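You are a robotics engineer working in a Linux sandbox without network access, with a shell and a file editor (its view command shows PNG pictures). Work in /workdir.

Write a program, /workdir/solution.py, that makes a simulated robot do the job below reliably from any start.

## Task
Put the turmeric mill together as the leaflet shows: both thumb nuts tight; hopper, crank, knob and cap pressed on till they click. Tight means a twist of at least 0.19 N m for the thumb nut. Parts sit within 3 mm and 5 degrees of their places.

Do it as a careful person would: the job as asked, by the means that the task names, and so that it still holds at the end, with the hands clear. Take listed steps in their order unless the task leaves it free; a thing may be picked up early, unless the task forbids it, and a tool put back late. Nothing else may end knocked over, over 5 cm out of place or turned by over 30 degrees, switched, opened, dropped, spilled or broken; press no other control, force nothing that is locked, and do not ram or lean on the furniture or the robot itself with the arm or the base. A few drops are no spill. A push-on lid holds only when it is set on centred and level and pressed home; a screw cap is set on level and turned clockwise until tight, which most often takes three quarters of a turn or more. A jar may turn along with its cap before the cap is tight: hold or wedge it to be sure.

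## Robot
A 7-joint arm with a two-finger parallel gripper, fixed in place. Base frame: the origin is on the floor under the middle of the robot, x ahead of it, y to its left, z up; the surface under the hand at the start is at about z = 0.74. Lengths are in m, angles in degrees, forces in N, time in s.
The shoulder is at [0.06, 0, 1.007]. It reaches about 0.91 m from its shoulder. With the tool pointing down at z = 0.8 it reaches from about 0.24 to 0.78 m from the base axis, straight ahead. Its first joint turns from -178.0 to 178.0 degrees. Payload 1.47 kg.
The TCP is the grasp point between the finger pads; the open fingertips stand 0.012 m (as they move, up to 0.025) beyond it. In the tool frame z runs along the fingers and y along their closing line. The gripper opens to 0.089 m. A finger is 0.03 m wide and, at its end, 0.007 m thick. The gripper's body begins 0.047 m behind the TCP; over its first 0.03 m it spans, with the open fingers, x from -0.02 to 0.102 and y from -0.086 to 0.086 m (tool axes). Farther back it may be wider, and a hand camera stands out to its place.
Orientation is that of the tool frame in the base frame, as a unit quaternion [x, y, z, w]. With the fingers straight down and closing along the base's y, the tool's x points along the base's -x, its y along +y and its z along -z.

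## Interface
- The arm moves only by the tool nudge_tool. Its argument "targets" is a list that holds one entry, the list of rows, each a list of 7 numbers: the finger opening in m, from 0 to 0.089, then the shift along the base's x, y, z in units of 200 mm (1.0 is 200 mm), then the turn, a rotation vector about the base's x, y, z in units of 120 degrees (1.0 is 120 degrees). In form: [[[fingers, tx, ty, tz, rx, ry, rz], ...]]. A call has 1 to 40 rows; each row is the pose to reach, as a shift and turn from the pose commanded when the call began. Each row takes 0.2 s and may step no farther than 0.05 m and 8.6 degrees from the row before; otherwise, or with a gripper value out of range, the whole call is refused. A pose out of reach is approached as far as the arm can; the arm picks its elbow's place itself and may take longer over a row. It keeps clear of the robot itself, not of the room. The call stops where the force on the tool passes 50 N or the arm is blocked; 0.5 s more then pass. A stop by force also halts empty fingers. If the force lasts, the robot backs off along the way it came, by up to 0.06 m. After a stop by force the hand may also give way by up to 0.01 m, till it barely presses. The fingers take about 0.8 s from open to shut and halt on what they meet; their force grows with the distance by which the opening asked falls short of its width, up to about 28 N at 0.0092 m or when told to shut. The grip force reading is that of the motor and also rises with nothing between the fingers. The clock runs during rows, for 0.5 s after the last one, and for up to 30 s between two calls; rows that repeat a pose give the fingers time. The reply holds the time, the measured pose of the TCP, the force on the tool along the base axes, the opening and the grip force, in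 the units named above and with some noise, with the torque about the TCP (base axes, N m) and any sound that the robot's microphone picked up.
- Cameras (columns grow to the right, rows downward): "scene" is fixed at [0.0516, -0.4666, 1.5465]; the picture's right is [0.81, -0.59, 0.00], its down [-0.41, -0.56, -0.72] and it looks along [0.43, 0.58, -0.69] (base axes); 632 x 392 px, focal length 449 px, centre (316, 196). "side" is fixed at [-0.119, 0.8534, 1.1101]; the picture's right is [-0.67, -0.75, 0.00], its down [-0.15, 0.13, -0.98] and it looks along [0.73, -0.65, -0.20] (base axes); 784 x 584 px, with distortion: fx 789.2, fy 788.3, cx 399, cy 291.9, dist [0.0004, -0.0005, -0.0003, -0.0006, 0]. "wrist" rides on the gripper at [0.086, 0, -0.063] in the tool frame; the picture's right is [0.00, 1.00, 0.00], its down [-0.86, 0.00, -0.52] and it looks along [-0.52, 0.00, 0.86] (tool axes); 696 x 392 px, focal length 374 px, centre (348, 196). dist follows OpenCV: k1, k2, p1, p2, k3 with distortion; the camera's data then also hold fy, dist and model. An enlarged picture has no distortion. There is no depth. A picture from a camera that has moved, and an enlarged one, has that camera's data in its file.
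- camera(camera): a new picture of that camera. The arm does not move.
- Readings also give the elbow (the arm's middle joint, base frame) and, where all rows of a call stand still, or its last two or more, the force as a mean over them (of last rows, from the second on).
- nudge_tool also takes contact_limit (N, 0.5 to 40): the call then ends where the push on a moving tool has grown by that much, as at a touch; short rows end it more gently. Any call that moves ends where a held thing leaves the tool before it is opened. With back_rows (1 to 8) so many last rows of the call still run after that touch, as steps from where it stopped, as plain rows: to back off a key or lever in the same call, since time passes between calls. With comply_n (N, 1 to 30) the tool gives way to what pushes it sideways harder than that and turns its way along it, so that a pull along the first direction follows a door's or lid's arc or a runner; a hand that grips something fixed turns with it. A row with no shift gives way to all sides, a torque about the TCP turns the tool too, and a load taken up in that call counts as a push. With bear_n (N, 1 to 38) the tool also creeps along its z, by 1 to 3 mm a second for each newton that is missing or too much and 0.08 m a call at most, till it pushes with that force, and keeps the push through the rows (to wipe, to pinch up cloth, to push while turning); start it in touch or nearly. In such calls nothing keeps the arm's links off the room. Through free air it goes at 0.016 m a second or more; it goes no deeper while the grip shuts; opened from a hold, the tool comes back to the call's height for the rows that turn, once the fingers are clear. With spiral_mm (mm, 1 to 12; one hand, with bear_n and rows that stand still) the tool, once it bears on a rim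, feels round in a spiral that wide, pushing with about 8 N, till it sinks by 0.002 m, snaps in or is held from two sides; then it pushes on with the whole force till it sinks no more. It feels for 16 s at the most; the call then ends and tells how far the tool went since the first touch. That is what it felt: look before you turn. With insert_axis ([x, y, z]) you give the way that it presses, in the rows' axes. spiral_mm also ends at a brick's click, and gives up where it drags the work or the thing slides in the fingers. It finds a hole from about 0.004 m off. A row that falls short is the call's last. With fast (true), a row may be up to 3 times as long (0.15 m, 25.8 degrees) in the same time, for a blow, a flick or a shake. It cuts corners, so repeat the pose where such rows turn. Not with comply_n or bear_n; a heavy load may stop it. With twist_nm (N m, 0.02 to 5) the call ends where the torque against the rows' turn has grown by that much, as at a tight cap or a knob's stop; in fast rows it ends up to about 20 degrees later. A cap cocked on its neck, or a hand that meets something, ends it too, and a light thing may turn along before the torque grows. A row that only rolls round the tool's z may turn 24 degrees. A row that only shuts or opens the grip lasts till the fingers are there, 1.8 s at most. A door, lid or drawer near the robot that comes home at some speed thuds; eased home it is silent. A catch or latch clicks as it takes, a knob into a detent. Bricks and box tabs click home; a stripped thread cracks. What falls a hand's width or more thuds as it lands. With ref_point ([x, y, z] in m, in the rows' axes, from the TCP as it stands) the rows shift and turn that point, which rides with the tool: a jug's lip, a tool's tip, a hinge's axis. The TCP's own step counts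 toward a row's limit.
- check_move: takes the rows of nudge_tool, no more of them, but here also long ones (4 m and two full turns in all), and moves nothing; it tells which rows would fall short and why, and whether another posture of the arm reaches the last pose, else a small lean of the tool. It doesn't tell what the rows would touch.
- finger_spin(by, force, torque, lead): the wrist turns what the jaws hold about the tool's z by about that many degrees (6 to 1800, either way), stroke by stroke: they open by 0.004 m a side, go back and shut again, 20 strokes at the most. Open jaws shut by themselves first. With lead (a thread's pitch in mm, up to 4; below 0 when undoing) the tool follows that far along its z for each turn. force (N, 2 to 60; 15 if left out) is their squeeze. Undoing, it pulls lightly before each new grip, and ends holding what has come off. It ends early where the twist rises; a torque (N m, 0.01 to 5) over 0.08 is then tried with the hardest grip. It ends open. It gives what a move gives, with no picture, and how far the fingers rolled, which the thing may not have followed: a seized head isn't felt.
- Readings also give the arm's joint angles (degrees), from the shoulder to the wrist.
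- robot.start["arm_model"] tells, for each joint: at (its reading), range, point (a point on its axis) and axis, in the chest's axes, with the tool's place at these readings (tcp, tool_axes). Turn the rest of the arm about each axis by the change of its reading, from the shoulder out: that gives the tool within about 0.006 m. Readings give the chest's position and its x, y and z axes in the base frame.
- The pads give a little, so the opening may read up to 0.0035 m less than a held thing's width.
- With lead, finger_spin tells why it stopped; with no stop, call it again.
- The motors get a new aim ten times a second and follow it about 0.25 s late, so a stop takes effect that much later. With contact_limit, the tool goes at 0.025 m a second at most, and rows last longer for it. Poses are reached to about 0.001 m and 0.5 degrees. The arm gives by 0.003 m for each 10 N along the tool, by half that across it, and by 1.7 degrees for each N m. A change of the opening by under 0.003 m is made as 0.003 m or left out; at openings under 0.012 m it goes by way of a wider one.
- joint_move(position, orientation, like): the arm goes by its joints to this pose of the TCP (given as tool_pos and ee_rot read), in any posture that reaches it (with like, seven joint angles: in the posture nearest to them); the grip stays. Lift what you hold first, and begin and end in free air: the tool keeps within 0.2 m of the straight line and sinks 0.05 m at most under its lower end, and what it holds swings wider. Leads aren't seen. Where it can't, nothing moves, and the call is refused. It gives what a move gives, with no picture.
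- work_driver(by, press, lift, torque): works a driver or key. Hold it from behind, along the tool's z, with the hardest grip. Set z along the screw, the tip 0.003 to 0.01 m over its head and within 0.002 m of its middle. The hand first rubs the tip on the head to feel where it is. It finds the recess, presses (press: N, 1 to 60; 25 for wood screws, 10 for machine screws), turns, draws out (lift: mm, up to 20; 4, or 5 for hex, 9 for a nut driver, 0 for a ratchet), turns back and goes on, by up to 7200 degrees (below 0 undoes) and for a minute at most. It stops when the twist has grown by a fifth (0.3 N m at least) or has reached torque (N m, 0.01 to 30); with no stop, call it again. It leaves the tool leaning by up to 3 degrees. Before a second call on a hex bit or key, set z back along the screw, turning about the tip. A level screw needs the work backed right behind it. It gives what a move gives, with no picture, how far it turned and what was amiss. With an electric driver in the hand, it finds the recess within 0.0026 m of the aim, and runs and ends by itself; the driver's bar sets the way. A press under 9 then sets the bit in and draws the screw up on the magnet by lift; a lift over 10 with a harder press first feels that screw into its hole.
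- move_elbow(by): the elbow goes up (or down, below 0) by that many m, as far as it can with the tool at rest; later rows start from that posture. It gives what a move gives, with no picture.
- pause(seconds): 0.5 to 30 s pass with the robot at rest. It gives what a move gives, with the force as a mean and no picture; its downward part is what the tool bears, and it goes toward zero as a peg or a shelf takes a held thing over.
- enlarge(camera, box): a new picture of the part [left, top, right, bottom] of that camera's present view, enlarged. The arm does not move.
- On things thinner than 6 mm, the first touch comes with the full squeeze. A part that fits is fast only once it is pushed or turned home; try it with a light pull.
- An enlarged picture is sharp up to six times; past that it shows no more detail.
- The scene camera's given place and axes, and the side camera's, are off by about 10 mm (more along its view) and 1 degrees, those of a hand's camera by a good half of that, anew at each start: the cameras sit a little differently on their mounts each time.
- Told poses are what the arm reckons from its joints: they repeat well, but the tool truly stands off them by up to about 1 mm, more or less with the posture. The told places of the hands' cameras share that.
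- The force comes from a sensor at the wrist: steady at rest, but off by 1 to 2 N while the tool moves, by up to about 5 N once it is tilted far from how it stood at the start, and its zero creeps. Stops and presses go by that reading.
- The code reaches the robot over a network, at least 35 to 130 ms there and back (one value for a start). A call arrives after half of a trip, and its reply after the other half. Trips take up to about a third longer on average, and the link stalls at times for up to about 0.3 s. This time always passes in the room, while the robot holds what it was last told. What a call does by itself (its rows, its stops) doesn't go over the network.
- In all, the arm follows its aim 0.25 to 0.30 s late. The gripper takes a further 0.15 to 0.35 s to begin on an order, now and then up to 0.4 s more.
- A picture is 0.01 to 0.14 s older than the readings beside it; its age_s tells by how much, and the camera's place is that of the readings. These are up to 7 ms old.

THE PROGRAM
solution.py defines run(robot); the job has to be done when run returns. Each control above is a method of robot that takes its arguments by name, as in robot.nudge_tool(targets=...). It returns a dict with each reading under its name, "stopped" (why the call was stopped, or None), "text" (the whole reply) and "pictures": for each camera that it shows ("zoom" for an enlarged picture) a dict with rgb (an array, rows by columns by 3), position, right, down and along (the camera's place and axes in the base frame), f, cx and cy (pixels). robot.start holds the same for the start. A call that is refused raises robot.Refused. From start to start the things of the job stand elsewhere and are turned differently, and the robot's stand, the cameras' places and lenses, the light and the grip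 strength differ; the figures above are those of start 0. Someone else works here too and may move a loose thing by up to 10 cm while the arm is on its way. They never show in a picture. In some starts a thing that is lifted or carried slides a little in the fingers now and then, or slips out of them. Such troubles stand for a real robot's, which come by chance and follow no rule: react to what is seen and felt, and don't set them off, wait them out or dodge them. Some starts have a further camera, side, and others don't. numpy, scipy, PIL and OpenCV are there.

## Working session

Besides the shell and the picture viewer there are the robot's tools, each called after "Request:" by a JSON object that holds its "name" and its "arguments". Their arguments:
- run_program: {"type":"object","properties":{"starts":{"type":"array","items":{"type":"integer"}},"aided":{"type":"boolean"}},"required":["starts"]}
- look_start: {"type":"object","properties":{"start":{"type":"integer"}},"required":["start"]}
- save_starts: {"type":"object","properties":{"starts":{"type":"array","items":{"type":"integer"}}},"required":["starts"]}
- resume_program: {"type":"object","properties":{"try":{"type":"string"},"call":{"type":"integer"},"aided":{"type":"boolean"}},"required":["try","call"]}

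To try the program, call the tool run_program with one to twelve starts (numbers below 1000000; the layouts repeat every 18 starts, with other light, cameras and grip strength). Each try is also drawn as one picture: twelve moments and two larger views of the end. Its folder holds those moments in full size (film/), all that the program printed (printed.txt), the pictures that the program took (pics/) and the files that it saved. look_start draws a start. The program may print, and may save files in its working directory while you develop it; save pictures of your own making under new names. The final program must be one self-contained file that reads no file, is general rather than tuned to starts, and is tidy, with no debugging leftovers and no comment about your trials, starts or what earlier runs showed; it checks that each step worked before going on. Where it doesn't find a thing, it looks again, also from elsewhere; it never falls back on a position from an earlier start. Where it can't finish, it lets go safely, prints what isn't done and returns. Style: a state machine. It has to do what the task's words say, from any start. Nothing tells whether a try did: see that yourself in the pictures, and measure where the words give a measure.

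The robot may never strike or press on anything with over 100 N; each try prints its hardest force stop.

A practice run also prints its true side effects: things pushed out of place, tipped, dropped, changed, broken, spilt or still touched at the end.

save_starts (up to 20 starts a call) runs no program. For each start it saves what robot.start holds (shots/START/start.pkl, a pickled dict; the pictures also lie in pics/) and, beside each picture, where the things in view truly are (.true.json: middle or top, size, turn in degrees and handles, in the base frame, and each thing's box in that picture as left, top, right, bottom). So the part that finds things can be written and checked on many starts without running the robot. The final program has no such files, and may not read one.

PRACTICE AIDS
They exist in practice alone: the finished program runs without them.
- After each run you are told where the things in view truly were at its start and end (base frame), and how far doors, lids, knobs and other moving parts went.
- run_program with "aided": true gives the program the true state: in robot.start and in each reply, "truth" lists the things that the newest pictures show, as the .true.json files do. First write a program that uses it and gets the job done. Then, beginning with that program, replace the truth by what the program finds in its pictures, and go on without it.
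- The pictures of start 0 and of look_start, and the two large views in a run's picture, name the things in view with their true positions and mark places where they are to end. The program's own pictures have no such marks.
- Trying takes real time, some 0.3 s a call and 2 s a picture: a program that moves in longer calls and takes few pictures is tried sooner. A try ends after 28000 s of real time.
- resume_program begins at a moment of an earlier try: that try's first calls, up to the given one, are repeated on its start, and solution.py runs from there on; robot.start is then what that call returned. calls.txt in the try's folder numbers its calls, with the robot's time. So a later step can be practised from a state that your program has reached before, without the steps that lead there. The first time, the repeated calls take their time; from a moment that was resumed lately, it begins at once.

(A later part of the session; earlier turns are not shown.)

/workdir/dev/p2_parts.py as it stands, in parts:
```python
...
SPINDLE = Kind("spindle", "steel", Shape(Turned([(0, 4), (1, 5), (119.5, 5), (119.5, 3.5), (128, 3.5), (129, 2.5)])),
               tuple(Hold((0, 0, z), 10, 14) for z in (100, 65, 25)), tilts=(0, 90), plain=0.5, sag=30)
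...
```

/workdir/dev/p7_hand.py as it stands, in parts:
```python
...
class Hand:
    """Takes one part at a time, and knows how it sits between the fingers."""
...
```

```bash
cd /workdir && ls && ls dev && ls runs | tail -30 && cat dev/build.py && cat dev/x_dev.py && cat dev/x_stop.py && cat dev/sm.py
```

```text
dev
pics
runs
shots
solution.py
start0
__pycache__
build.py
ed.py
fake.py
fix0.pkl
fix1.pkl
fix12.pkl
fix15.pkl
fix2.pkl
fix3.pkl
fix4.pkl
fix6.pkl
fix7.pkl
fix9.pkl
lg.sh
lib0.py
m_mill.py
m_parts.py
meas.py
mills.pkl
mont.py
mount0.pkl
mounts.pkl
p0_head.py
p1_shapes.py
p2_parts.py
p3_vision.py
p4_arm.py
p5_plan.py
p6_bench.py
p7_hand.py
p8_job.py
par.sh
sm.py
t_a.py
t_dim.py
t_dim2.py
t_exam.py
t_find.py
t_look.py
t_parts.py
t_peg.py
t_plan.py
t_rec.py
t_rec2.py
t_sc.py
t_state.py
t_stock.py
t_study.py
t_sup.py
x_dev.py
x_drop.py
x_e1.py
x_e2.py
x_lib.py
x_stop.py
x_survey.py
x_t.py
x_views.py
x_views2.py
028_start28
029_start21
030_start16
031_start0
031_start15
031_start17
031_start3
031_start5
031_start9
032_start0
032_start15
032_start17
032_start2
032_start3
032_start9
033_start9
034_start18
034_start19
034_start20
034_start23
034_start24
034_start25
034_start27
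034_start29
034_start30
034_start31
034_start32
034_start33
035_start23
036_start19
import glob,sys,re,pickle,base64,zlib
def source(extra=()):
    return ''.join(open(f).read() for f in sorted(glob.glob('/workdir/dev/p[0-9]*_*.py'))+list(extra))
if __name__=='__main__':
    a=sys.argv[1:]; tail=''
    if '--resume' in a:   # --resume runs/NNN_startS CALL : state saved at or before that call
        i=a.index('--resume'); d,n=a[i+1],int(a[i+2]); a=a[:i]
        S=pickle.load(open(d+'/state.pkl','rb'))['states']; k=max(k for k in S if k<=n); st=S[k]; print('state of call',k,'todo',st['todo'])
        if 'start' not in st:
            s=pickle.load(open('/workdir/shots/0/start.pkl','rb')); st['start']={n:s[n] for n in('arm_model','chest position')}
        st['call']=n; st['exact']=k==n
        tail='\nRESUME=%r\n'%base64.b64encode(zlib.compress(pickle.dumps(st))).decode()
    open('/workdir/solution.py','w').write(source(a)+tail)

import pickle,time,traceback
np.set_printoptions(suppress=True,linewidth=200)
def log(*a):
    s=' '.join(str(np.round(x,2)) if isinstance(x,(np.ndarray,float,np.floating)) else str(x) for x in a); open('log.txt','a').write(s+'\n')
def dump(v): return dict(rgb=v.rgb,position=v.told.p,right=v.told.R[:,0],down=v.told.R[:,1],along=v.told.R[:,2],f=v.f,cx=v.centre[0]+.5,cy=v.centre[1]+.5)
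NS=[0]; A=[None]; LAST={}; NCALL=[0]
def snap(name,view,items=()):
    im=(255*(view.rgb/255.)**0.75).astype(np.uint8)
    for sh,pose,*scr in items:
        o=Outline(view,sh,pose,scr[0] if scr else ())
        for u in o.pixels(pose)[0]: cv2.circle(im,(int(round(u[0]*16)),int(round(u[1]*16))),10,(255,0,255),-1,cv2.LINE_AA,4)
    NS[0]+=1; cv2.imwrite(f's{NS[0]:03d}_{name.replace(" ","_")}.jpg',im[:,:,::-1]); return f's{NS[0]:03d}'
def wrapm(cls,name,after=None,before=None):
    f=getattr(cls,name)
    def g(self,*a,**k):
        c=before(self,*a,**k) if before else None
        r=f(self,*a,**k)
        if after: after(self,r,c,*a,**k)
        return r
    g.__name__=name; setattr(cls,name,g)
def where():
    a=A[0]; p=(a.hand.pose.p if a.hand.part else a.arm.pose.outer([0,0,tip_length(a.arm.width)]))
    return ((a.bench.mill.pose.inner(p) if a.bench.mill else p)/MM).round(1)
def _look(s,v,c,*a,**k):
    LAST['view']=v; NCALL[0]+=1
    LAST.setdefault('views',[]).append((NCALL[0],v.told.p,v.told.R,v.f,v.centre,v.opening))
wrapm(Arm,'look',_look)
def _call(s,r,c,control,aim=None,**k):
    NCALL[0]+=1; x=s.reading; opts={n:v for n,v in k.items() if n in('contact_limit','bear_n','spiral_mm')}
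    extra={n:v for n,v in x.items() if n in('heard','fingers rolled')}
    if r or extra or opts or (np.linalg.norm(s.force)>4 and not LAST.get("quiet")): log('   #%d'%NCALL[0],control[:6],*opts.values(),'t',x['time_s'],where(),'F',s.force,'w',round(s.width*1000,1),(r or '')[:60],extra or '')
wrapm(Arm,'call',_call)
for n in 'survey choose search approach set_down lower_in slide_in tighten release check press tick_off inspect recover give_up take_again put_back turn_crank push_scoop'.split():
    def _b(s,n=n):
        if n=='recover' or n=='give_up':
            log('!!',n,s.trouble,'#%d'%NCALL[0],s.arm.reading['time_s'],where()); print('!',int(s.arm.reading['time_s']),s.job.kind.name if s.todo else '',s.trouble[:70])
        elif n not in('choose','tick_off','release','check'): log(' ' if n!='approach' else '==',n.replace('approach','pick'),s.move.part.kind.name if s.move else '','#%d'%NCALL[0],'t',s.arm.reading['time_s'],*((s.move.part.pose.p.round(3).tolist(),'tilt',round(s.move.part.tilt),'lean',s.move.grip.lean,'cost',s.move.grip.cost,'seat' if s.move.to_seat else s.move.goal.p) if n=='approach' else ()))
        if n in('choose',): savestate(s)
    wrapm(Assembly,n,before=_b)
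KINDS={k.name:k for k in [MILL,LEAFLET,HOLDER]+[j.kind for j in JOBS]}
def savestate(s):
    b=s.bench; a=s.arm
    LAST.setdefault('states',{})[NCALL[0]]=dict(things=[(t.kind.name,t.pose.p,t.pose.R,t.score,t.loose) for t in b.things],flags=[(t.studied,t.leaning) for t in b.things],z=b.table_z,shade=b.table_shade,clutter=b.clutter,fallen=[k.name for k in b.fallen],todo=len(s.todo),mount=(a.mount.p,a.mount.R),offset=np.median(a.offsets,0),aim=(a.aim.p,a.aim.R),opening=a.opening,start={n:s.robot.start[n] for n in('arm_model','chest position')})
def _cal(s,r,c): log('mount',s.arm.mount.p/MM,turn_vector(s.arm.mount.R),'mill',s.mill.pose.p/MM,s.mill.pose.yaw,s.mill.score)
wrapm(Bench,'calibrate',_cal)
def _stock(s,r,c,views,**k):
    new=[t for t in s.things if t not in c]; gone=[t for t in c if t not in s.things]
    f=lambda T:' '.join(f'{t.kind.name[:9]}({t.middle[0]:.2f},{t.middle[1]:.2f}{",T%d"%round(t.tilt) if t.tilt>20 else ""}){t.score:.2f}' for t in T)
    if new or gone: log('  stock +',f(new),'-',f(gone),snap('stock',views[-1],[(t.shape,t.pose) for t in s.things if t.loose]) if views else '')
wrapm(Bench,'take_stock',_stock,lambda s,v,**k:list(s.things))
wrapm(Bench,'find_clutter',lambda s,r,c,v:log('clutter',len(s.clutter),'near',int((s.clutter[:,1]>-.4).sum()),'leaflet',[(t.pose.p.round(3),round(t.score,2)) for t in s.things if t.kind is LEAFLET]))
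wrapm(Bench,'follow_leaflet',lambda s,r,c,v:[log('  LEAFLET moved',(t.pose.p-c[0].p)/MM,t.pose.yaw-c[0].yaw) for t in s.things if t.kind is LEAFLET and t.pose is not c[0]],lambda s,v:[t.pose for t in s.things if t.kind is LEAFLET])
wrapm(Bench,'examine',lambda s,r,c,t:log('  found',(t.pose.p-c.p)/MM,turn_vector(t.pose.R@c.R.T).round(1),r,snap(t.kind.name+'_hover',LAST['view'],[(t.shape,t.pose,s.screens([LAST['view']],t))])),lambda s,t:t.pose)
wrapm(Bench,'study',lambda s,r,c,t:log('  study',t.kind.name,'#%d'%NCALL[0],t.middle.round(3).tolist(),'tilt',round(c),'->',round(t.tilt),'LEANING'*int(t.leaning),r,snap(t.kind.name+'_study',LAST['view'],[(t.shape,t.pose,s.screens([LAST['view']],t))])),lambda s,t:t.tilt)
wrapm(Hand,'regard',lambda s,r,c,*a,**k:log('  inhand',(s.grasp.outer(s.grip.point)-c.outer(s.grip.point))/MM,turn_vector(s.grasp.R@c.R.T).round(1),_fit([LAST['view']],s.part.shape,LAST['view'].tool@s.grasp,(.01,)*6,(.5,),s.bench.screens([LAST['view']]))[1],'' if r else 'ASKEW',where(),snap(s.part.kind.name+'_hand',LAST['view'],[(s.part.shape,LAST['view'].tool@s.grasp,s.bench.screens([LAST['view']]))])),lambda s,*a,**k:s.grasp)
wrapm(Bench,'locate',lambda s,r,c,t,V,rises:log('  measure',t.kind.name,len(V),s.mill.pose.R.T@(r[0].p-t.pose.p)/MM,turn_vector(r[0].R@t.pose.R.T).round(1),r[1],snap(t.kind.name+'_seat',V[-1],[(t.shape,r[0],s.screens(V,t))])))
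wrapm(Bench,'follow_crank',lambda s,r,c,t:log('  follow',t.kind.name,r,s.mill.pose.inner(t.pose.p)/MM,t.pose.yaw-s.mill.pose.yaw,snap('follow',LAST['view'],[(t.shape,t.pose)])))
def _pass(s,r,c,rows,*a):
    LAST['tried']=LAST.get('tried',0)+1
    if r: log('  route',LAST.pop('tried'),len(rows),'z',round((rows[len(rows)//3].p[2]-TABLE_Z)*1000),'cpu',time.process_time()-LAST['t0'])
wrapm(Planner,'passable',_pass); wrapm(Planner,'convey',before=lambda s,*a:LAST.update(t0=time.process_time(),tried=0))
wrapm(Planner,'travel',before=lambda s,g,b,p,load=None:load and log('  HIGH carry',LAST.get('tried')))
_fit=fit
def fit(views,shape,pose,*a,**k):
    r=_fit(views,shape,pose,*a,**k)
    if LAST.get('sight') is not None and shape is not A[0].hand.part.shape: LAST['sight'].append((views[0],shape,r,a[2]))
    return r
def _sight(s,way,c):
    L=LAST.pop('sight'); L=L[:1]+sorted(L[1:],key=lambda x:np.linalg.norm((x[2][0].p-way(185).p)[:2]))[:1]; log('  sight',s.bench.mill.pose.inner(way(s.job.entry).p)/MM,[round(r[1],2) for _,_,r,_ in L],snap(s.job.kind.name+'_sight',L[-1][0],[(L[-1][1],L[-1][2][0],L[-1][3])]))
wrapm(Assembly,'sight',_sight,lambda s:LAST.update(sight=[]))
RESUME=None
def resumed(robot):
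    import base64,zlib
    st=pickle.loads(zlib.decompress(base64.b64decode(RESUME)))
    class R:
        start={**st['start'],**robot.start,**{k:v for k,v in robot.camera(camera='wrist').items() if k=='pictures' or k not in robot.start}}
        def __getattr__(s,n): return getattr(robot,n)
    s=Assembly(R()); b=s.bench; a=s.arm; NCALL[0]=st['call']+1
    b.things=[Thing(KINDS[n],Pose(p,R_),sc,lo) for n,p,R_,sc,lo in st['things']]; [(setattr(t,'studied',f[0]),setattr(t,'leaning',f[1])) for t,f in zip(b.things,st.get('flags',()))]; b.mill=b.fitted(MILL); b.surveyed=True; b.table_z=st['z']; b.table_shade=st['shade']; b.clutter=st['clutter']
    b.fallen={KINDS[n] for n in st['fallen']}; s.todo=JOBS[len(JOBS)-st['todo']:]; b.wanted=Counter([HOLDER]+[j.kind for j in s.todo])
    a.mount.p,a.mount.R=st['mount']; a.offsets=[st['offset']]*5; a.aim=Pose(*st['aim']) if st['exact'] else a.pose; a.opening=st['opening'] if st['exact'] else a.width
    s.survey=s.choose; return s
def run(robot):
    A[0]=s=Assembly(robot) if not RESUME else resumed(robot); t=time.process_time()
    try: s.run()
    except Exception: log(traceback.format_exc()); print(traceback.format_exc()[-300:])
    log('END t',s.arm.reading['time_s'],'cpu',time.process_time()-t,'todo',len(s.todo))
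    pickle.dump(dict(states=LAST.get('states'),views=LAST.get('views')),open('state.pkl','wb'))

_tick=Assembly.tick_off
def tick_off(s):
    _tick(s); return None
Assembly.tick_off=tick_off
import sys,re,glob,numpy as np
for d in sorted(glob.glob(f'/workdir/runs/{sys.argv[1]}_*'),key=lambda s:int(s.split('start')[-1])):
    L=open(d+'/log.txt').read()
    F=[np.linalg.norm(np.array(m.split(),float)) for m in re.findall(r'F \[(.*?)\]',L)]
    cur=None; snaps=[]; tw=[]; notes=[]; sights={}
    for l in L.splitlines():
        m=re.match(r'== pick (.*) #',l)
        if m: cur=m[1]
        if 'snap' in l or 'click' in l and 'heard' in l: snaps.append(cur[:3])
        if 'finger' in l and 'twist' in l: tw.append(re.search(r'\[(.*?)\]',l)[1].split()[2])
        if 'sight [' in l: sights[cur]=sights.get(cur,0)+1
        if 'crack' in l or 'thud' in l or 'HIGH' in l or 'take_again' in l or 'turn_crank' in l or 'put_back' in l: notes.append(cur[:6]+':'+re.search('crack|thud|HIGH|take_again|turn_crank|put_back',l)[0])
    print(d.split('_')[-1],'snaps',','.join(snaps),'twist',tw,'maxF',round(max(F)),'picks',L.count('== pick'),'resight',{k:v for k,v in sights.items() if v>1+(k=='thumb nut')},*notes,re.search(r'cpu \S+ todo \d+',L)[0] if 'END' in L else '')
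```

```bash
cd /workdir && wc -l dev/p*.py && cat dev/p8_job.py
```

```text
   107 dev/p0_head.py
   176 dev/p1_shapes.py
   225 dev/p2_parts.py
   320 dev/p3_vision.py
   187 dev/p4_arm.py
   302 dev/p5_plan.py
   420 dev/p6_bench.py
   102 dev/p7_hand.py
   559 dev/p8_job.py
  2398 total


# ---------------------------------------------------------------- the job

@dataclass
class Move:
    """A part, how to take it and where to bring it: to its seat, or to a spot on the table, where it comes to rest."""
    part: Thing
    grip: Grip
    goal: Pose
    rest: Pose = None
    origin: Pose = None
    felt_in: bool = False

    @property
    def to_seat(self):
        return self.rest is None


class Assembly:
    """The state machine. Each state is a method that returns the next one; a setback leads to recover."""

    MOST_SETBACKS = 8
    MOST_APPROACHES = 24
    TIGHT = 0.3
    HARDEST_PRESS = 42

    def __init__(self, robot):
        self.robot = robot
        self.arm = Arm(robot)
        self.planner = Planner(self.arm)
        self.bench = Bench(self.arm, self.planner)
        self.hand = Hand(self.arm, self.planner, self.bench)
        self.todo = list(JOBS)
        self.move = None
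        self.missed = None
        self.trouble = None
        self.tight = False
        self.setbacks = self.approaches = 0

    def run(self):
        state = self.survey
        while state:
            try:
                state = state()
            except (Setback, self.robot.Refused) as trouble:
                self.trouble = str(trouble)
                self.setbacks += 1
                state = self.recover if self.setbacks <= self.MOST_SETBACKS else self.give_up

    @property
    def job(self):
        return self.todo[0]

    @property
    def clicked(self):
        return "snap" in self.arm.sounds or "click" in self.arm.sounds

    def at_height(self, pose, z):
        """The pose moved straight up or down, till its foot is z mm over the table."""
        return pose.shifted(UP * (self.bench.table_z + z * MM - pose.p[2]))

    def height(self, pose):
        return (pose.p[2] - self.bench.table_z) / MM

    # ------------------------------------------------------------ finding a part

    def survey(self):
        self.bench.survey()
        return self.choose

    def choose(self):
        """Settles what to pick up next."""
        if not self.todo:
            return self.inspect
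        self.move = None
        if self.approaches > self.MOST_APPROACHES:
            self.trouble = f"the {self.job.kind.name} could not be brought to its place"
            return self.give_up
        parts = self.bench.loose(self.job.kind)
        if not parts:
            return self.search
        if parts[0].kind in self.bench.fallen and not parts[0].studied and not self.bench.in_holder(parts[0]):
            return self.study
        if self.job.kind is KNOB and parts[0].tilt < 20 and not self.bench.follow_crank(self.bench.fitted(CRANK)):
            raise Setback("the crank is not to be made out")
        blockers = self.in_lane() if self.job.kind is SCOOP else []
        if blockers:
            self.move = self.move_aside(blockers[0])
        else:
            self.move = self.first_move(parts[0], [parts[0]]) or self.make_room(parts[0])
        if self.move is None:
            self.doubt(parts[0])
            raise Setback(f"there is no way to take the {self.job.kind.name}")
        return self.approach

    def study(self):
        """Makes sure of a part that may have fallen, before the hand comes near it."""
        part = self.bench.loose(self.job.kind)[0]
        self.approaches += 1
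        if self.bench.study(part) > 0.18:
            return self.choose
        self.doubt(part)
        return self.search

    def doubt(self, part):
        """Strikes a part off the stock, to be looked for afresh."""
        if part in self.bench.things:
            self.bench.things.remove(part)
        self.bench.mistaken.append(part)
        self.missed = part.kind, part.middle

    def search(self):
        """Looks for a missing part: where it was last, then all over the table, from two sets of places."""
        bench = self.bench
        kind, point = self.missed or (self.job.kind, None)
        self.missed = None
        seen = []
        for views in bench.searches(point):
            bench.take_stock(views)
            if sum(thing.score > 0.32 for thing in bench.loose(kind)) >= bench.wanted[kind]:
                return self.choose
            bench.fallen.add(kind)
            seen += views
        if not bench.trace(kind, seen):
            bench.take_stock(seen, picky=False)
        if not bench.loose(self.job.kind):
            self.setbacks += 3
            raise Setback(f"the {self.job.kind.name} is nowhere to be seen")
        return self.choose

    # ------------------------------------------------------------ planning a move

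    def in_lane(self):
        """The parts that lie where the scoop is slid in."""
        lane = Shape(box(-34, 34, -165, 0, 7, 80))
        return [thing for thing in self.bench.things if thing.loose and thing.kind.holds and thing.kind is not SCOOP
                and lane.contains(self.bench.mill.pose.inner(thing.points), 0).any()]

    def move_to_seat(self, part, but):
        """A move that takes a part straight to its seat, or None. The things in but are no obstacles."""
        job, points = self.job, self.bench.points(*but)
        for grip in self.planner.grips(part, job.kind.holds[:1], job.leans if part.tilt < 20 else ALL_LEANS, points):
            moves = []
            for yaw, lean in itertools.product(job.yaws, grip.leans_for(0)):
                spin = Pose(R=tool_attitude(yaw, lean) @ grip.tool.R.T).yaw
                if job.kind.period and abs(wrap(spin, job.kind.period)) > 3 or job.kind is THUMB_NUT and abs(lean) > 2:
                    continue
                seat = self.bench.seat(job) @ upright(np.zeros(3), spin - wrap(spin, job.kind.period or 1))
                tool = self.at_height(seat, job.release) @ grip.tool
                joints = self.planner.posture(tool, hand_boxes(grip.width + 8 * MM), points, -1 * MM)
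                above = self.arm.kinematics.solve(self.at_height(seat, job.entry + job.kind.sag + 30) @ grip.tool)
                if joints is not None and above is not None:
                    moves.append((abs(joints[6]) + 100 * len(moves) * (yaw == 270), len(moves), Move(part, grip, seat)))
            if moves:
                return min(moves)[2]
        return None

    def set_downs(self, part, tilt, but):
        """Yields moves that put a part on a free spot of the table with this tilt (None: as it is).

        A squat part may be let go somewhat short of that tilt, and then settles by itself.
        """
        points = self.bench.points(*but)
        spots = self.bench.free_spots(part, points)
        leans = ALL_LEANS if part.tilt > 20 else range(0, 51, 10)
        grips = (self.planner.grips(part, part.kind.holds, leans, points)
                 or self.planner.grips(part, part.kind.holds, (0, 15, 30), points, (-9, 9))
                 or self.planner.grips(part, (), leans[::2], points))
        for short, grip in itertools.product((0,) if tilt is None or part.kind is KNOB else (0, 15), grips):
            taken = tilt_and_yaw(grip.on(part).R)[1]
            yaws = sorted(range(-300, -59, 30), key=lambda yaw: abs(wrap(yaw - taken)))
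            for lean, spot, yaw in itertools.product(grip.leans_for(tilt, short), spots, yaws):
                goal, rest = (resting(part.shape, tool_attitude(yaw, angle) @ grip.tool.R.T, spot)
                              for angle in (lean - math.copysign(short, lean), lean))
                strain = self.planner.strain(goal @ grip.tool, grip.opening, points, 0.06)
                if strain is not None and strain < 2.5:
                    yield Move(part, grip, goal, rest)

    def move_aside(self, part):
        return next(self.set_downs(part, None, [part]), None)

    def move_nearer(self, part, stops, but):
        """The first move of a way to the seat with so many stops on the table, or None."""
        if stops == 0:
            return self.move_to_seat(part, but)
        lower = [tilt for tilt in {0, *part.kind.tilts} if quarter_turns(part.kind, tilt) == part.quarter_turns - 1]
        found = []
        for tilt in lower + [None] * (part.quarter_turns < stops):
            for move in itertools.islice(self.set_downs(part, tilt, but), 12):
                then = self.move_nearer(part.at(move.rest), stops - 1, but)
                if then:
                    found.append((then.grip.cost - abs(then.grip.lean) / 10, len(found), move))
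                    if found[-1][0] < 1.2 or len(found) > 5 or stops > 1:
                        break
            if found:
                return min(found)[2]
        return None

    def first_move(self, part, but):
        """The first move of the way to the seat with the fewest stops, or None. A leaning part is put down first."""
        if part.leaning:
            tilts = [90] if part.kind is SPINDLE else sorted(part.kind.tilts, key=lambda tilt: abs(tilt - part.tilt))
            moves = (move for tilt in (*tilts, None) for move in self.set_downs(part, tilt, but))
        else:
            moves = (self.move_nearer(part, part.quarter_turns + more, but) for more in range(3))
        return next(filter(None, moves), None)

    def make_room(self, part):
        """A move that takes away a neighbour which is in the way, or None."""
        near = [thing for thing in self.bench.things if thing.loose and thing.kind.holds and thing is not part]
        near.sort(key=lambda thing: cdist(thing.points[::5], part.points[::5]).min())
        for count, thing in enumerate(near[:3], 1):
            if self.first_move(part, [part, *near[:count]]):
                return self.move_aside(thing)
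        return None

    # ------------------------------------------------------------ moving a part

    def approach(self):
        """Goes over the part and looks whether all is as planned. One picture tells too little of a leaning part."""
        arm, bench, part, grip = self.arm, self.bench, self.move.part, self.move.grip
        self.approaches += 1
        expected, planned = part.pose, grip.on(part)
        rise = hover_height(part, planned)
        arm.set_opening(grip.opening)
        self.planner.travel(planned.shifted(rise * UP), hand_boxes(arm.opening), bench.points())
        if part.leaning:
            return self.pick
        bench.take_stock([arm.look()])
        found = bench.nearest(part)
        support = bench.examine(found) if found else 0
        if support < 0.4:
            self.doubt(found or part)
            return self.search
        if support < found.kind.plain and not found.studied:
            bench.fallen.add(found.kind)
            return self.choose
        part = self.move.part = found
        part.pose = part.like(expected)
        if not part.pose.near(expected, 0.015, 12):
            return self.choose
        if self.planner.strain(grip.on(part), grip.opening, bench.points(part), rise - 0.015) is None:
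            self.planner.failed.append(planned)
            return self.choose
        return self.pick

    def pick(self):
        part = self.move.part
        self.move.origin = part.pose
        self.hand.take(part, self.move.grip)
        self.arm.sounds = ""
        if not self.move.to_seat:
            return self.set_down
        return self.slide_in if part.kind is SCOOP else self.lower_in

    def set_down(self):
        """Puts the part in the hand on the table, or the spindle back into its holder."""
        hand, goal, part = self.hand, self.move.goal, self.hand.part
        hand.carry(goal.shifted((15 + 1.5 * part.kind.sag) * MM * UP))
        hand.regard()
        hand.move(goal.shifted(-1.5 * MM * UP), step=0.005, contact_limit=2)
        hand.let_go(0.02 + np.ptp(part.at(goal).points[:, 2]))
        part.pose, part.studied = self.move.rest, False
        return self.choose

    def vantage(self, higher):
        """Where the part waits over its seat: the nearest place from which it leaves its peg in view."""
        hand, job, mill = self.hand, self.job, self.bench.mill.pose
        top = self.at_height(self.move.goal, job.entry + 5).p
        for rise, aside in ((14, 0), (22, 0), (28, 0), (28, 24)):
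            pose = self.at_height(self.move.goal, job.entry + job.kind.sag + rise + higher)
            pose = pose.shifted(aside * MM * mill.R[:, 1])
            eye = (hand.grasp.inverse() @ self.arm.hand_camera).p
            if not job.peg or not hand.part.shape.hides(pose.inner([top]), eye)[0]:
                break
        return pose

    def regard(self, suspicious=False):
        """A part that is not made out in the fingers is taken afresh, if there are tries to spare."""
        if not self.hand.regard(suspicious) and self.setbacks < self.MOST_SETBACKS / 2:
            raise Setback(f"the {self.job.kind.name} hangs askew in the fingers")

    def sight(self):
        """Measures what the part in the hand goes onto. Returns the part's pose for each height on its way in.

        The way leads over the peg where that is seen, and then draws the peg into line.
        """
        bench, job = self.bench, self.job
        view = self.arm.look()
        load = (self.hand.part.shape, self.hand.pose)
        mill, support = fit([view], MILL.shape, bench.mill.pose, (1, 1, 0.5, 0, 0, 0.2), (2, 1.2, 0.7),
                            [*bench.screens([view], bench.mill), load])
        mill = mill if support > 0.4 else bench.mill.pose
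        seat = mill @ bench.mill.pose.inverse() @ self.move.goal
        sway = bench.sway(job.peg, self.at_height(seat, job.entry).p, load) if job.peg else np.zeros(3)
        return lambda z: seat.shifted((z - job.seat[2]) * MM * UP + ramp(job.entry - z, 24, 8) * sway)

    def lower_in(self):
        """Lowers the part into its place. Where it catches, the hand looks again, and then feels round as well."""
        hand, job = self.hand, self.job
        for attempt in range(4):
            if attempt:
                hand.move(self.at_height(hand.pose, job.entry + 10), step=0.01)
            hand.carry(self.vantage(3 * attempt))
            self.regard(suspicious=attempt > 1)
            way = self.sight()
            hand.move(way(job.entry + job.kind.sag + 3))
            if self.sink(way, feel=attempt > 0):
                return self.tighten if job.kind is THUMB_NUT else self.release
        raise Setback(f"the {job.kind.name} does not go in")

    def sink(self, way, feel):
        """Pushes the part lightly down its way. Tells whether it got as deep as it should."""
        hand, release = self.hand, self.job.release
        for push in range(2 + feel):
            if push == 2:
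                self.arm.stand(3, bear_n=9, spiral_mm=2.5, insert_axis=[0, 0, -1])
                hand.check()
            now = self.height(hand.pose)
            aside = (hand.pose.p - way(now).p) * [1, 1, 0] * (push == 2)
            hand.follow([way(z).shifted(aside) for z in (*np.arange(now - 4, release, -4), release)], contact_limit=6)
            if self.height(hand.pose) < release + 2.5:
                return True
        if self.height(hand.pose) < release + 12:
            hand.regard(suspicious=True)
        return self.height(hand.pose) < release + 2.5

    def slide_in(self):
        """Slides the scoop between its rails, up to the stop; it feels to both sides for the gap."""
        hand, job = self.hand, self.job
        ahead, right = self.bench.mill.pose.R[:, 1], self.bench.mill.pose.R[:, 0]
        hand.carry(self.move.goal.shifted(-0.076 * ahead + 0.012 * UP))
        self.regard()
        seat = self.sight()(job.seat[2] + 2)
        for aside in np.array([0, 1, -1, 2, -2, 3, -3, 4, -4]) * 0.8 * MM:
            hand.move(seat.shifted(-0.075 * ahead + aside * right), step=0.005)
            hand.move(seat.shifted(-0.06 * ahead + aside * right), step=0.003, contact_limit=3)
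            if np.dot(seat.p - hand.pose.p, ahead) < 0.065:
                hand.move(seat.shifted(0.012 * ahead + aside * right), step=0.005, contact_limit=6)
                break
        if np.dot(seat.p - hand.pose.p, ahead) > 4 * MM:
            raise Setback("the scoop does not slide in")
        self.arm.shift(-0.5 * MM * ahead - 2.5 * MM * UP, step=0.002, contact_limit=3)
        return self.release

    def tighten(self):
        """Turns the nut down its thread till it is tight on the bridge."""
        for _ in range(6):
            stopped = self.arm.call("finger_spin", by=1800, force=15, torque=self.TIGHT, lead=1)
            self.arm.opening = self.arm.width
            if stopped:
                break
        self.tight = "twist" in (stopped or "")
        return self.release

    def release(self):
        hand, job, part = self.hand, self.job, self.hand.part
        tips = lowest(hand_boxes(self.arm.width), self.arm.pose).min()
        hand.let_go(max(self.bench.table_z + (job.entry + 12) * MM - tips, 0.03))
        part.pose, part.loose = self.move.goal, False
        self.move.felt_in = "thud" not in self.arm.sounds
        return self.check

    # ------------------------------------------------------------ checking and pressing

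    def check(self):
        """Looks whether the part sits in its place."""
        job, part, seat = self.job, self.move.part, self.move.goal
        part.pose = seat
        short = 72 if job.kind is SCOOP else (job.release + 4 if self.move.felt_in else job.entry) - job.seat[2]
        pose = self.bench.measure(part, short)
        if pose is None:
            self.bench.things.remove(part)
            part.loose, self.missed = True, (part.kind, part.middle)
            raise Setback(f"the {job.kind.name} is not on the mill")
        part.pose = pose
        if job.press and self.clicked:
            return self.tick_off
        if self.seated(part.pose) and (self.tight or job.kind is not THUMB_NUT):
            return self.press if job.press else self.tick_off
        self.setbacks += 1
        self.trouble = f"the {job.kind.name} does not sit right"
        return self.take_again if self.setbacks <= self.MOST_SETBACKS else self.give_up

    def seated(self, pose):
        """Whether a pose is the seat's. A part that is still to be pressed home stands a little higher."""
        offset = self.move.goal.inner(pose.p) / MM
        aside = 2 if self.job.kind is SCOOP else 8 if self.job.kind is KNOB else 3
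        return math.hypot(*offset[:2]) < aside and offset[2] < (5 if self.job.press else 2.5)

    def take_again(self):
        """Takes hold of the part where it sits on the mill."""
        arm, job, part, grip = self.arm, self.job, self.move.part, self.move.grip
        tool = grip.on(part)
        rise = hover_height(part, tool) if job.kind is SCOOP else (job.entry + 30 - self.height(part.pose)) * MM
        arm.set_opening(grip.width + 8 * MM)
        self.planner.travel(tool.shifted(rise * UP), hand_boxes(arm.opening), self.bench.points())
        self.hand.grasp_at(part, grip)
        self.move.felt_in = False
        if job.kind is THUMB_NUT:
            return self.tighten
        self.withdraw()
        return self.slide_in if part.kind is SCOOP else self.lower_in

    def withdraw(self):
        """Draws the part in the hand out of the mill, the way it went in."""
        hand, job, seat = self.hand, self.job, self.move.goal
        offset = self.bench.mill.pose.R.T @ (hand.pose.p - seat.p)
        if job.kind is SCOOP:
            if offset[1] > -0.07 and abs(offset[0]) < 0.01 and offset[2] < 0.02:
                hand.move(hand.pose.shifted(MM * UP - (0.076 + offset[1]) * seat.R[:, 1]), step=0.01)
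        elif np.linalg.norm(offset[:2]) < 0.02 and self.height(hand.pose) < job.entry + 10:
            hand.move(self.at_height(hand.pose, job.entry + 14), step=0.005, contact_limit=15)

    def press(self):
        """Presses the part home with the fingertips, ever harder till it clicks."""
        arm, part, press, mill = self.arm, self.move.part, self.job.press, self.bench.mill.pose
        top = part.pose.p + press.top * MM * UP - press.front * MM * mill.R[:, 1]
        if press.lean:
            # Leaning fingers push the near rim toward the axis as well, so that the part does not tip.
            R, way = tool_attitude(mill.yaw - 90, press.lean), -UP
        else:
            # A loaded arm gives outward as well as upward, which this slant makes up for.
            yaw = min((mill.yaw, mill.yaw + 180), key=lambda yaw: abs(wrap(yaw - tilt_and_yaw(arm.aim.R)[1])))
            R, way = tool_attitude(yaw), 0.37 * unit((arm.kinematics.shoulder - top) * [1, 1, 0]) - UP
        arm.set_opening(press.opening * MM)
        tool = Pose(top - tip_length(arm.opening) * R[:, 2], R)
        self.planner.travel(tool.shifted(0.025 * UP), hand_boxes(arm.opening), self.bench.points())
        arm.line(tool.shifted(-MM * UP), step=0.004, contact_limit=3)
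        touch = arm.aim
        for depth in range(6, 43, 3):
            stopped = arm.line(touch.shifted(depth * MM * way), step=0.002)
            self.move.felt_in = depth < 9 or arm.force[2] > 3
            if stopped or self.clicked or np.linalg.norm(arm.force) > self.HARDEST_PRESS or not self.move.felt_in:
                break
        arm.line(touch, step=0.006, rest=0)
        arm.line(tool.shifted(0.03 * UP))
        if not self.clicked:
            raise Setback(f"the {part.kind.name} did not click")
        return self.check

    def tick_off(self):
        self.move.part.pose = self.move.goal
        self.bench.wanted[self.todo.pop(0).kind] -= 1
        self.setbacks = self.approaches = 0
        self.tight, self.planner.failed = False, []
        return self.choose

    def inspect(self):
        """A last look at the two parts that are still free to move: the crank with its knob, and the scoop."""
        bench, self.move = self.bench, None
        knob, scoop = bench.fitted(KNOB), bench.fitted(SCOOP)
        seen = bench.follow_crank(knob)
        astray = math.dist(bench.mill.pose.inner(knob.pose.p)[:2] / MM, (PIN_X, 0))
        if seen and astray > (2.4 if self.approaches else 1.6) and self.approaches < 3:
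            self.approaches += 1
            return self.turn_crank
        scoop.pose = seat = bench.seat(next(job for job in JOBS if job.kind is SCOOP))
        scoop.pose = bench.measure(scoop, 40) or seat
        short = math.inf if scoop.pose is seat else scoop.pose.gap(seat)[0] / MM
        if 2 < short < math.inf and self.approaches < 5:
            self.approaches += 1
            return self.push_scoop
        amiss = [name for name, good in (("crank", seen and astray < 3), ("scoop", short < 2.5)) if not good]
        print(f"Not seen in its place at the end: {', '.join(amiss)}." if amiss else "The mill is put together.")
        return self.stand_clear

    def stand_clear(self):
        """Draws the hand up and away from the mill."""
        point = self.bench.mill.pose.outer([0, -0.1, 0])
        with contextlib.suppress(Setback, self.robot.Refused):
            self.bench.stand_off(point, 0.48, [(-180, 15), (-180, 25)])
        return None

    def guide(self, part, leans, shifts):
        """Takes a fitted part and moves it through these shifts, or till it meets a stop."""
        arm, bench = self.arm, self.bench
        for grip in self.planner.grips(part, part.kind.holds[:1], leans, bench.points(part))[:1]:
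            arm.set_opening(grip.opening)
            self.planner.travel(grip.on(part).shifted(0.04 * UP), hand_boxes(grip.opening), bench.points())
            self.hand.grasp_at(part, grip)
            start = arm.aim
            arm.send([start.shifted(shift) for shift in (*shifts, shifts[-1])], contact_limit=8)
            self.hand.let_go(0.04)
            part.loose = False

    def turn_crank(self):
        """Brings the crank into line by its knob, and pushes the spindle upright within its play."""
        mill, knob, crank = self.bench.mill.pose, self.bench.fitted(KNOB), self.bench.fitted(CRANK)
        angle = -heading(mill.inner(knob.pose.p))
        arc = [knob.pose.turned(gone * UP, mill.p).p for gone in np.linspace(0, angle, 3 + int(abs(angle) / 3))]
        arc += list(np.linspace(arc[-1], mill.outer([(PIN_X - 1) * MM, 0, mill.inner(knob.pose.p)[2]]), 3))
        self.guide(knob, (0,), arc - arc[0])
        knob.pose, crank.pose = upright(arc[-1]), upright(crank.pose.p, mill.yaw)
        return self.inspect

    def push_scoop(self):
        """Pushes the scoop back to its stop."""
        mill, scoop = self.bench.mill.pose, self.bench.fitted(SCOOP)
        reach = 5 * MM - mill.inner(scoop.pose.p)[1]
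        self.guide(scoop, ALL_LEANS, np.arange(0, reach + 4 * MM, 4 * MM)[:, None] * mill.R[:, 1])
        return self.inspect

    # ------------------------------------------------------------ when something goes wrong

    def recover(self):
        """Finds the state from which the job goes on."""
        arm, hand, bench, move = self.arm, self.hand, self.bench, self.move
        if not bench.surveyed:
            return self.survey
        if move:
            bench.fallen.add(move.part.kind)
            move.part.studied = False
        if hand.holds:
            return self.put_back
        lost, hand.part = hand.part, None
        if lost:
            last = arm.pose @ hand.grasp
            arm.set_opening(move.grip.width + 8 * MM)
            if move.to_seat and np.linalg.norm((last.p - move.goal.p)[:2]) < (0.06 if lost.kind is SCOOP else 0.01):
                lost.pose, lost.loose = move.goal, False
                bench.things.append(lost)
            else:
                self.missed = lost.kind, last.p
        arm.shift(0.03 * UP)
        if move and not move.part.loose:
            return self.check
        return self.search if self.missed else self.choose

    def put_back(self):
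        """Returns the part in the hand to where it was taken from. A spindle that hangs askew is laid on bare table."""
        move, bench, hand = self.move, self.bench, self.hand
        if move.to_seat:
            self.withdraw()
        goal = rest = move.origin
        if bench.in_holder(move.part.at(goal)) and not hand.regard():
            for spot in bench.free_spots(move.part, bench.points())[:1]:
                yaw = heading(spot - self.arm.kinematics.shoulder) - 180
                goal, rest = (resting(SPINDLE.shape, tool_attitude(yaw, lean) @ hand.grasp.R, spot) for lean in (50, 90))
        self.move = Move(move.part, move.grip, goal, rest, move.origin)
        return self.set_down

    def give_up(self):
        """Puts down what the hand holds, draws it clear and tells what is left."""
        try:
            if self.hand.holds:
                self.put_back()
                self.set_down()
            self.arm.shift(0.05 * UP)
        except (Setback, self.robot.Refused) as trouble:
            print(f"The hand could not be cleared: {trouble}.")
        left = [job.kind.name for job in self.todo] or ["the last look"]
        print(f"Stopped: {self.trouble}. Not done: {', '.join(left)}.")
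        return None


def run(robot):
    Assembly(robot).run()
```

```bash
cd /workdir && cat dev/p7_hand.py && cat dev/p0_head.py | head -40 && cat dev/x_drop.py && bash dev/lg.sh 034_start18 'spindle' 12; cat dev/lg.sh; cat dev/ed.py
```

```text
# ---------------------------------------------------------------- the part in the hand

class Hand:
    """Takes one part at a time, and knows how it sits between the fingers."""

    def __init__(self, arm, planner, bench):
        self.arm, self.planner, self.bench = arm, planner, bench
        self.part = self.grip = self.grasp = None

    @property
    def pose(self):
        return self.arm.pose @ self.grasp

    @property
    def holds(self):
        return self.part is not None and self.arm.width > self.arm.opening + 2.5 * MM

    def check(self):
        if not self.holds:
            raise Setback(f"the {self.part.kind.name} slipped out of the fingers")

    def grasp_at(self, part, grip):
        """Comes down on a part from above it and grips it."""
        arm, tool = self.arm, grip.on(part)
        opening = arm.opening
        arm.line(tool.shifted(UP * (arm.aim.p[2] - tool.p[2] - 0.018)), rest=0)
        arm.line(tool, step=0.01, contact_limit=5)
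        self.planner.failed.append(tool)
        if arm.pose.gap(tool)[0] > 2.5 * MM:
            raise Setback(f"the fingers met something beside the {part.kind.name}")
        arm.set_opening(grip.width - 12 * MM)
        if abs(arm.width - grip.width) > 3.5 * MM:
            arm.set_opening(opening)
            raise Setback(f"what the fingers met is not as wide as the {part.kind.name}")
        self.planner.failed.pop()
        self.part, self.grip = part, grip
        self.grasp = grip.tool.inverse().shifted(arm.pose.inner(tool.p) * [1, 0, 1])
        self.bench.things.remove(part)
        part.loose = True

    def take(self, part, grip):
        """Grips a part and lifts it over the things that lie about."""
        self.grasp_at(part, grip)
        tops = [thing.points[:, 2].max() for thing in self.bench.things if thing.loose and thing.kind is not SPINDLE]
        rise = max([self.bench.table_z + 0.025, *tops]) + (12 + part.kind.sag) * MM - part.points[:, 2].min()
        tool = self.arm.aim
        rows = self.planner.ascent(tool, tool.p[2] + max(rise, 0.03)) or [tool.shifted(0.03 * UP)]
        self.arm.send([tool.shifted(0.01 * UP), *rows[1:], rows[-1]])
        self.check()

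    def regard(self, suspicious=False):
        """Measures how the part sits in the fingers: as gripped, or else slid down and tipped. Tells if either fits."""
        kind, shape, point = self.part.kind, self.part.shape, self.grip.point
        view = self.arm.look(self.pose.outer(shape.middle), 1.3 * shape.size + 0.02)
        screens = self.bench.screens([view])
        axes = view.tool.R @ tool_attitude(0, self.grip.lean).T
        swivel = 3 if kind is CRANK else 0.1
        before = view.tool @ self.grasp

        def fitted(start, across, down, pitch):
            pose, support = fit([view], shape, start, (across, 0.5, down, 0.1, pitch, swivel), screens=screens,
                                pivot=point, axes=axes)
            shift = (pose.outer(point) - before.outer(point)) / MM
            oddness = 0.04 * np.linalg.norm(shift[:2]) + max(0.05 * shift[2], -0.01 * shift[2])
            return support - oddness - 0.01 * min(pose.gap(before)[1], 8), np.linalg.norm(shift), pose

        # One picture hardly tells a shift across the fingers from one along them, so these are tried apart.
        merit, shift, pose = fitted(before, 2, 0, 0.3)
        if suspicious or shift > 1.1 or merit < kind.plain + 0.05:
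            slid = [fitted(before.turned(pitch * axes[:, 1], before.outer(point)).shifted(-sag * MM * UP), 0.2, 3, 4)
                    for sag in (0, 4, 8) for pitch in (-14, -7, 0, 7, 14)]
            merit, _, pose = max([(merit + 0.05 * (shift < 1.1), shift, pose), *slid], key=lambda result: result[0])
        if merit > 0.45:
            self.grasp = view.tool.inverse() @ pose
        return merit > 0.45

    def carry(self, pose):
        """Brings the part to a pose through free air."""
        self.planner.convey(pose @ self.grasp.inverse(), hand_boxes(self.arm.width), self.bench.points(),
                            (self.part.shape, self.grasp))
        self.check()

    def move(self, pose, **options):
        """Moves the part straight to a pose. Returns why it stopped, if it did."""
        stopped = self.arm.line(pose @ self.grasp.inverse(), **options)
        self.check()
        return stopped

    def follow(self, poses, **options):
        """Moves the part through poses that lie close together."""
        self.arm.send([pose @ self.grasp.inverse() for pose in (*poses, poses[-1])], **options)
        self.check()

    def let_go(self, rise):
        """Opens a little and rises. The part is noted where it was left."""
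        part, part.pose = self.part, self.pose
        self.arm.set_opening(self.grip.width + 8 * MM)
        self.bench.things.append(part)
        self.part = None
        self.arm.shift(rise * UP, step=0.02)
"""Puts the turmeric mill together as its leaflet shows.

The hand camera does the seeing: drawn shapes are fitted to the edges in its pictures.
A state machine takes the parts in the leaflet's order: find, pick, fit, check.
"""
import contextlib
import copy
import itertools
import math
from collections import Counter
from dataclasses import dataclass
from functools import cached_property, lru_cache

import cv2
import numpy as np
from scipy.optimize import least_squares
from scipy.spatial import cKDTree
from scipy.spatial.distance import cdist
from scipy.spatial.transform import Rotation

MM = 0.001
TABLE_Z = 0.74
UP = np.array([0.0, 0.0, 1.0])


# ---------------------------------------------------------------- geometry

def unit(v):
    return v / (np.linalg.norm(v, axis=-1, keepdims=True) + 1e-12)


def wrap(angle, period=360.0):
    return (angle + period / 2) % period - period / 2


def turn(vector):
    """The rotation matrix of a rotation vector in degrees."""
    return Rotation.from_rotvec(np.asarray(vector, float), degrees=True).as_matrix()



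import random
DROP=0.3
_convey=Planner.convey; _send=Arm.send
def convey(s,*a):
    LAST['conv']=True
    try: return _convey(s,*a)
    finally: LAST['conv']=False
Planner.convey=convey
def send(s,poses,**o):
    rnd=LAST.setdefault('rnd',random.Random(int(s.robot.start['pictures']['wrist']['rgb'].sum())))
    if LAST.get('conv') and len(poses)>12 and rnd.random()<DROP and A[0].setbacks<2:
        LAST['conv']=False
        k=rnd.randint(4,min(len(poses)-5,34)); batch=poses[:k+5]; og=s.aim; w=s.width+0.007
        rows=[[s.opening if i<k else min(w,.089),*(p.p-og.p)/.2,*turn_vector(p.R@og.R.T)/120] for i,p in enumerate(batch)]
        s.call('nudge_tool',batch[-1],targets=[np.array(rows).tolist()]); s.stand(5)
        return 'DROPPED the held thing left'
    return _send(s,poses,**o)
Arm.send=send
_jobs=JOBS
  stock + bush(0.43,-0.23)0.85 ring burr(0.75,0.22)0.93 knob(0.56,0.02,T90)0.90 bridge(0.39,-0.06)0.90 thumb nut(0.57,-0.07)0.82 hopper(0.80,0.07)0.81 spindle h(0.64,0.37)0.81 cap(0.71,-0.13)0.80 thum
clutter 958 near 471 leaflet [(array([0.815, 0.366, 0.743]), 0.76)]
== pick ring burr #37 t 48.9 [0.75, 0.221, 0.741] tilt 0 lean 10 cost 1.45 seat
  found [ 0.17 -0.07  0.23] [ 0.  0. -0.] 0.97 s002
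  lower_in ring burr #46 t 80.2
  route 16 17 z 105 cpu 0.41
  inhand [-0.26 -0.4  -0.05] [0.  0.1 0. ] 0.9 [  0.7  -0.8 101.5] s003
  sight [ 0.25 -0.05 88.22] [0.7] s004
  measure ring burr 1 [ 0.51 -0.61  0.  ] [-0.  -0.1  0.3] 0.92 s005
== pick crank #57 t 95.1 [0.492, 0.187, 0.741] tilt 0 lean 0 cost 0.9 [0.33 0.3  0.74]
  found [-0.07  0.09 -0.05] [0. 0. 0.] 0.73 s006
  set_down crank #67 t 110.3
#!/bin/bash
# lg.sh run from_regex nlines : part of a log without the call lines
sed -n "/$2/,\$p" /workdir/runs/$1/log.txt | grep -v '^   #' | head -${3:-30} | cut -c1-200
def sub(f,a,b,n=1):
    f='/workdir/dev/'+f; s=open(f).read(); assert s.count(a)>=1,(f,a); open(f,'w').write(s.replace(a,b) if n==0 else s.replace(a,b,n))
def cut(f,a,b,new):
    f='/workdir/dev/'+f; s=open(f).read(); i=s.index(a); j=s.index(b,i) if b else len(s); open(f,'w').write(s[:i]+new+s[j:])
P0,P1,P2,P3,P4,P5,P6,P7,P8,X='p0_head.py p1_shapes.py p2_parts.py p3_vision.py p4_arm.py p5_plan.py p6_bench.py p7_hand.py p8_job.py x_dev.py'.split()
```

```bash
cd /workdir && grep -n 'pick spindle' -A14 runs/034_start18/log.txt | cut -c1-200 | head -40
cat > dev/x_askew.py <<'EOF'

_regard=Hand.regard
def regard(s,*a,**k):
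    r=_regard(s,*a,**k)
    if s.part.kind is SPINDLE and LAST.setdefault('ask',0)<2:
        LAST['ask']+=1; return False
    return r
Hand.regard=regard
EOF
python3 dev/build.py dev/x_dev.py dev/x_askew.py dev/x_stop.py --resume runs/034_start18 95
```

```text
32:== pick spindle #95 t 158.3 [0.64, 0.37, 0.745] tilt 0 lean 0 cost 0.42 seat
33-  found [ 0.26  0.56 -0.01] [-0.1  0.4 -0. ] 0.78 s012
34-   #103 nudge_ 5 t 171.0 [-244.8   23.3   89.8] F [0.2 0.  0.4] w 26.0  
35-  lower_in spindle #105 t 173.9
36-  route 1 22 z 168 cpu 0.06
37-  inhand [ 0.   -0.26  0.11] [0.  0.9 0. ] 0.83 [ -1.3  -0.4 110.1] s013
38-  sight [ 0.06 -0.25 95.77] [0.73] s014
39-   #110 nudge_ 6 t 183.9 [ 0.1 -0.8 55.6] F [ 0.  -0.2 -0.6] w 10.1  
40-  measure spindle 1 [-0.01 -0.15  0.  ] [ 0.  -0.1  0. ] 0.79 s015
41-== pick spacer #116 t 190.3 [0.594, 0.513, 0.741] tilt 0 lean 10 cost 1.41 seat
42-  found [-0.07 -0.09  0.08] [0. 0. 0.] 0.93 s016
43-   #123 nudge_ 5 t 200.4 [-389.2  -21.5    4.6] F [ 0.1 -0.1  0.3] w 31.5  
44-  lower_in spacer #125 t 203.6
45-  route 1 33 z 86 cpu 0.09
46-  inhand [-0.05 -0.44 -0.01] [-0. -0. -0.] 0.84 [  0.7  -0.2 207.2] s017
state of call 95 todo 13
```

Request:
{"name": "resume_program", "arguments": {"try": "034_start18", "call": 95}}

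```text
start 18: the program ran to its end; ended at 344 s after 106 calls; force stops 0; side effects: none; picture: runs/037_start18/film.png
truly, at the start (base frame, m): catch scoop middle [0.491, 0.313, 0.757], turned 116.0 degrees; six-sided ring burr middle [0.75, 0.221, 0.757], turned 54.0 degrees; mill spindle middle [0.64, 0.37, 0.808], turned -66.0 degrees; brass spacer middle [0.593, 0.512, 0.746], turned -42.0 degrees; cone burr middle [0.622, 0.243, 0.753], turned 93.0 degrees; feed auger middle [0.483, 0.004, 0.75], turned 173.0 degrees; bearing bridge middle [0.388, -0.062, 0.745], turned 84.0 degrees; flanged bush middle [0.431, -0.23, 0.749], turned 44.0 degrees; fineness ring middle [0.58, -0.215, 0.745], turned 170.0 degrees; brass hopper middle [0.799, 0.068, 0.762], turned 54.0 degrees; thumb nut middle [0.707, 0.135, 0.747], turned -96.0 degrees; thumb nut middle [0.569, -0.068, 0.747], turned 69.0 degrees; mill crank middle [0.496, 0.155, 0.752], turned -82.0 degrees; crank knob middle [0.553, 0.019, 0.753], turned -95.0 degrees; red spindle cap middle [0.714, -0.13, 0.747], turned 6.0 degrees
truly, at the end (base frame, m): catch scoop middle [0.598, 0.125, 0.767], turned -90.0 degrees; six-sided ring burr middle [0.618, 0.125, 0.819], turned 90.0 degrees; mill spindle middle [0.618, 0.125, 0.86], turned -36.0 degrees; brass spacer middle [0.593, 0.512, 0.746], turned -42.0 degrees; cone burr middle [0.622, 0.243, 0.753], turned 93.0 degrees; feed auger middle [0.483, 0.004, 0.75], turned 173.0 degrees; bearing bridge middle [0.388, -0.062, 0.745], turned 84.0 degrees; flanged bush middle [0.431, -0.23, 0.749], turned 44.0 degrees; fineness ring middle [0.58, -0.215, 0.745], turned 170.0 degrees; brass hopper middle [0.799, 0.068, 0.762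], turned 54.0 degrees; thumb nut middle [0.707, 0.135, 0.747], turned -96.0 degrees; thumb nut middle [0.569, -0.068, 0.747], turned 69.0 degrees; mill crank middle [0.328, 0.268, 0.752], turned -89.0 degrees; crank knob middle [0.553, 0.019, 0.753], turned -95.0 degrees; red spindle cap middle [0.714, -0.13, 0.747], turned 6.0 degrees; spindle holder middle [0.64, 0.37, 0.755], turned -66.0 degrees
! 180 spindle the spindle hangs askew in the fingers
```

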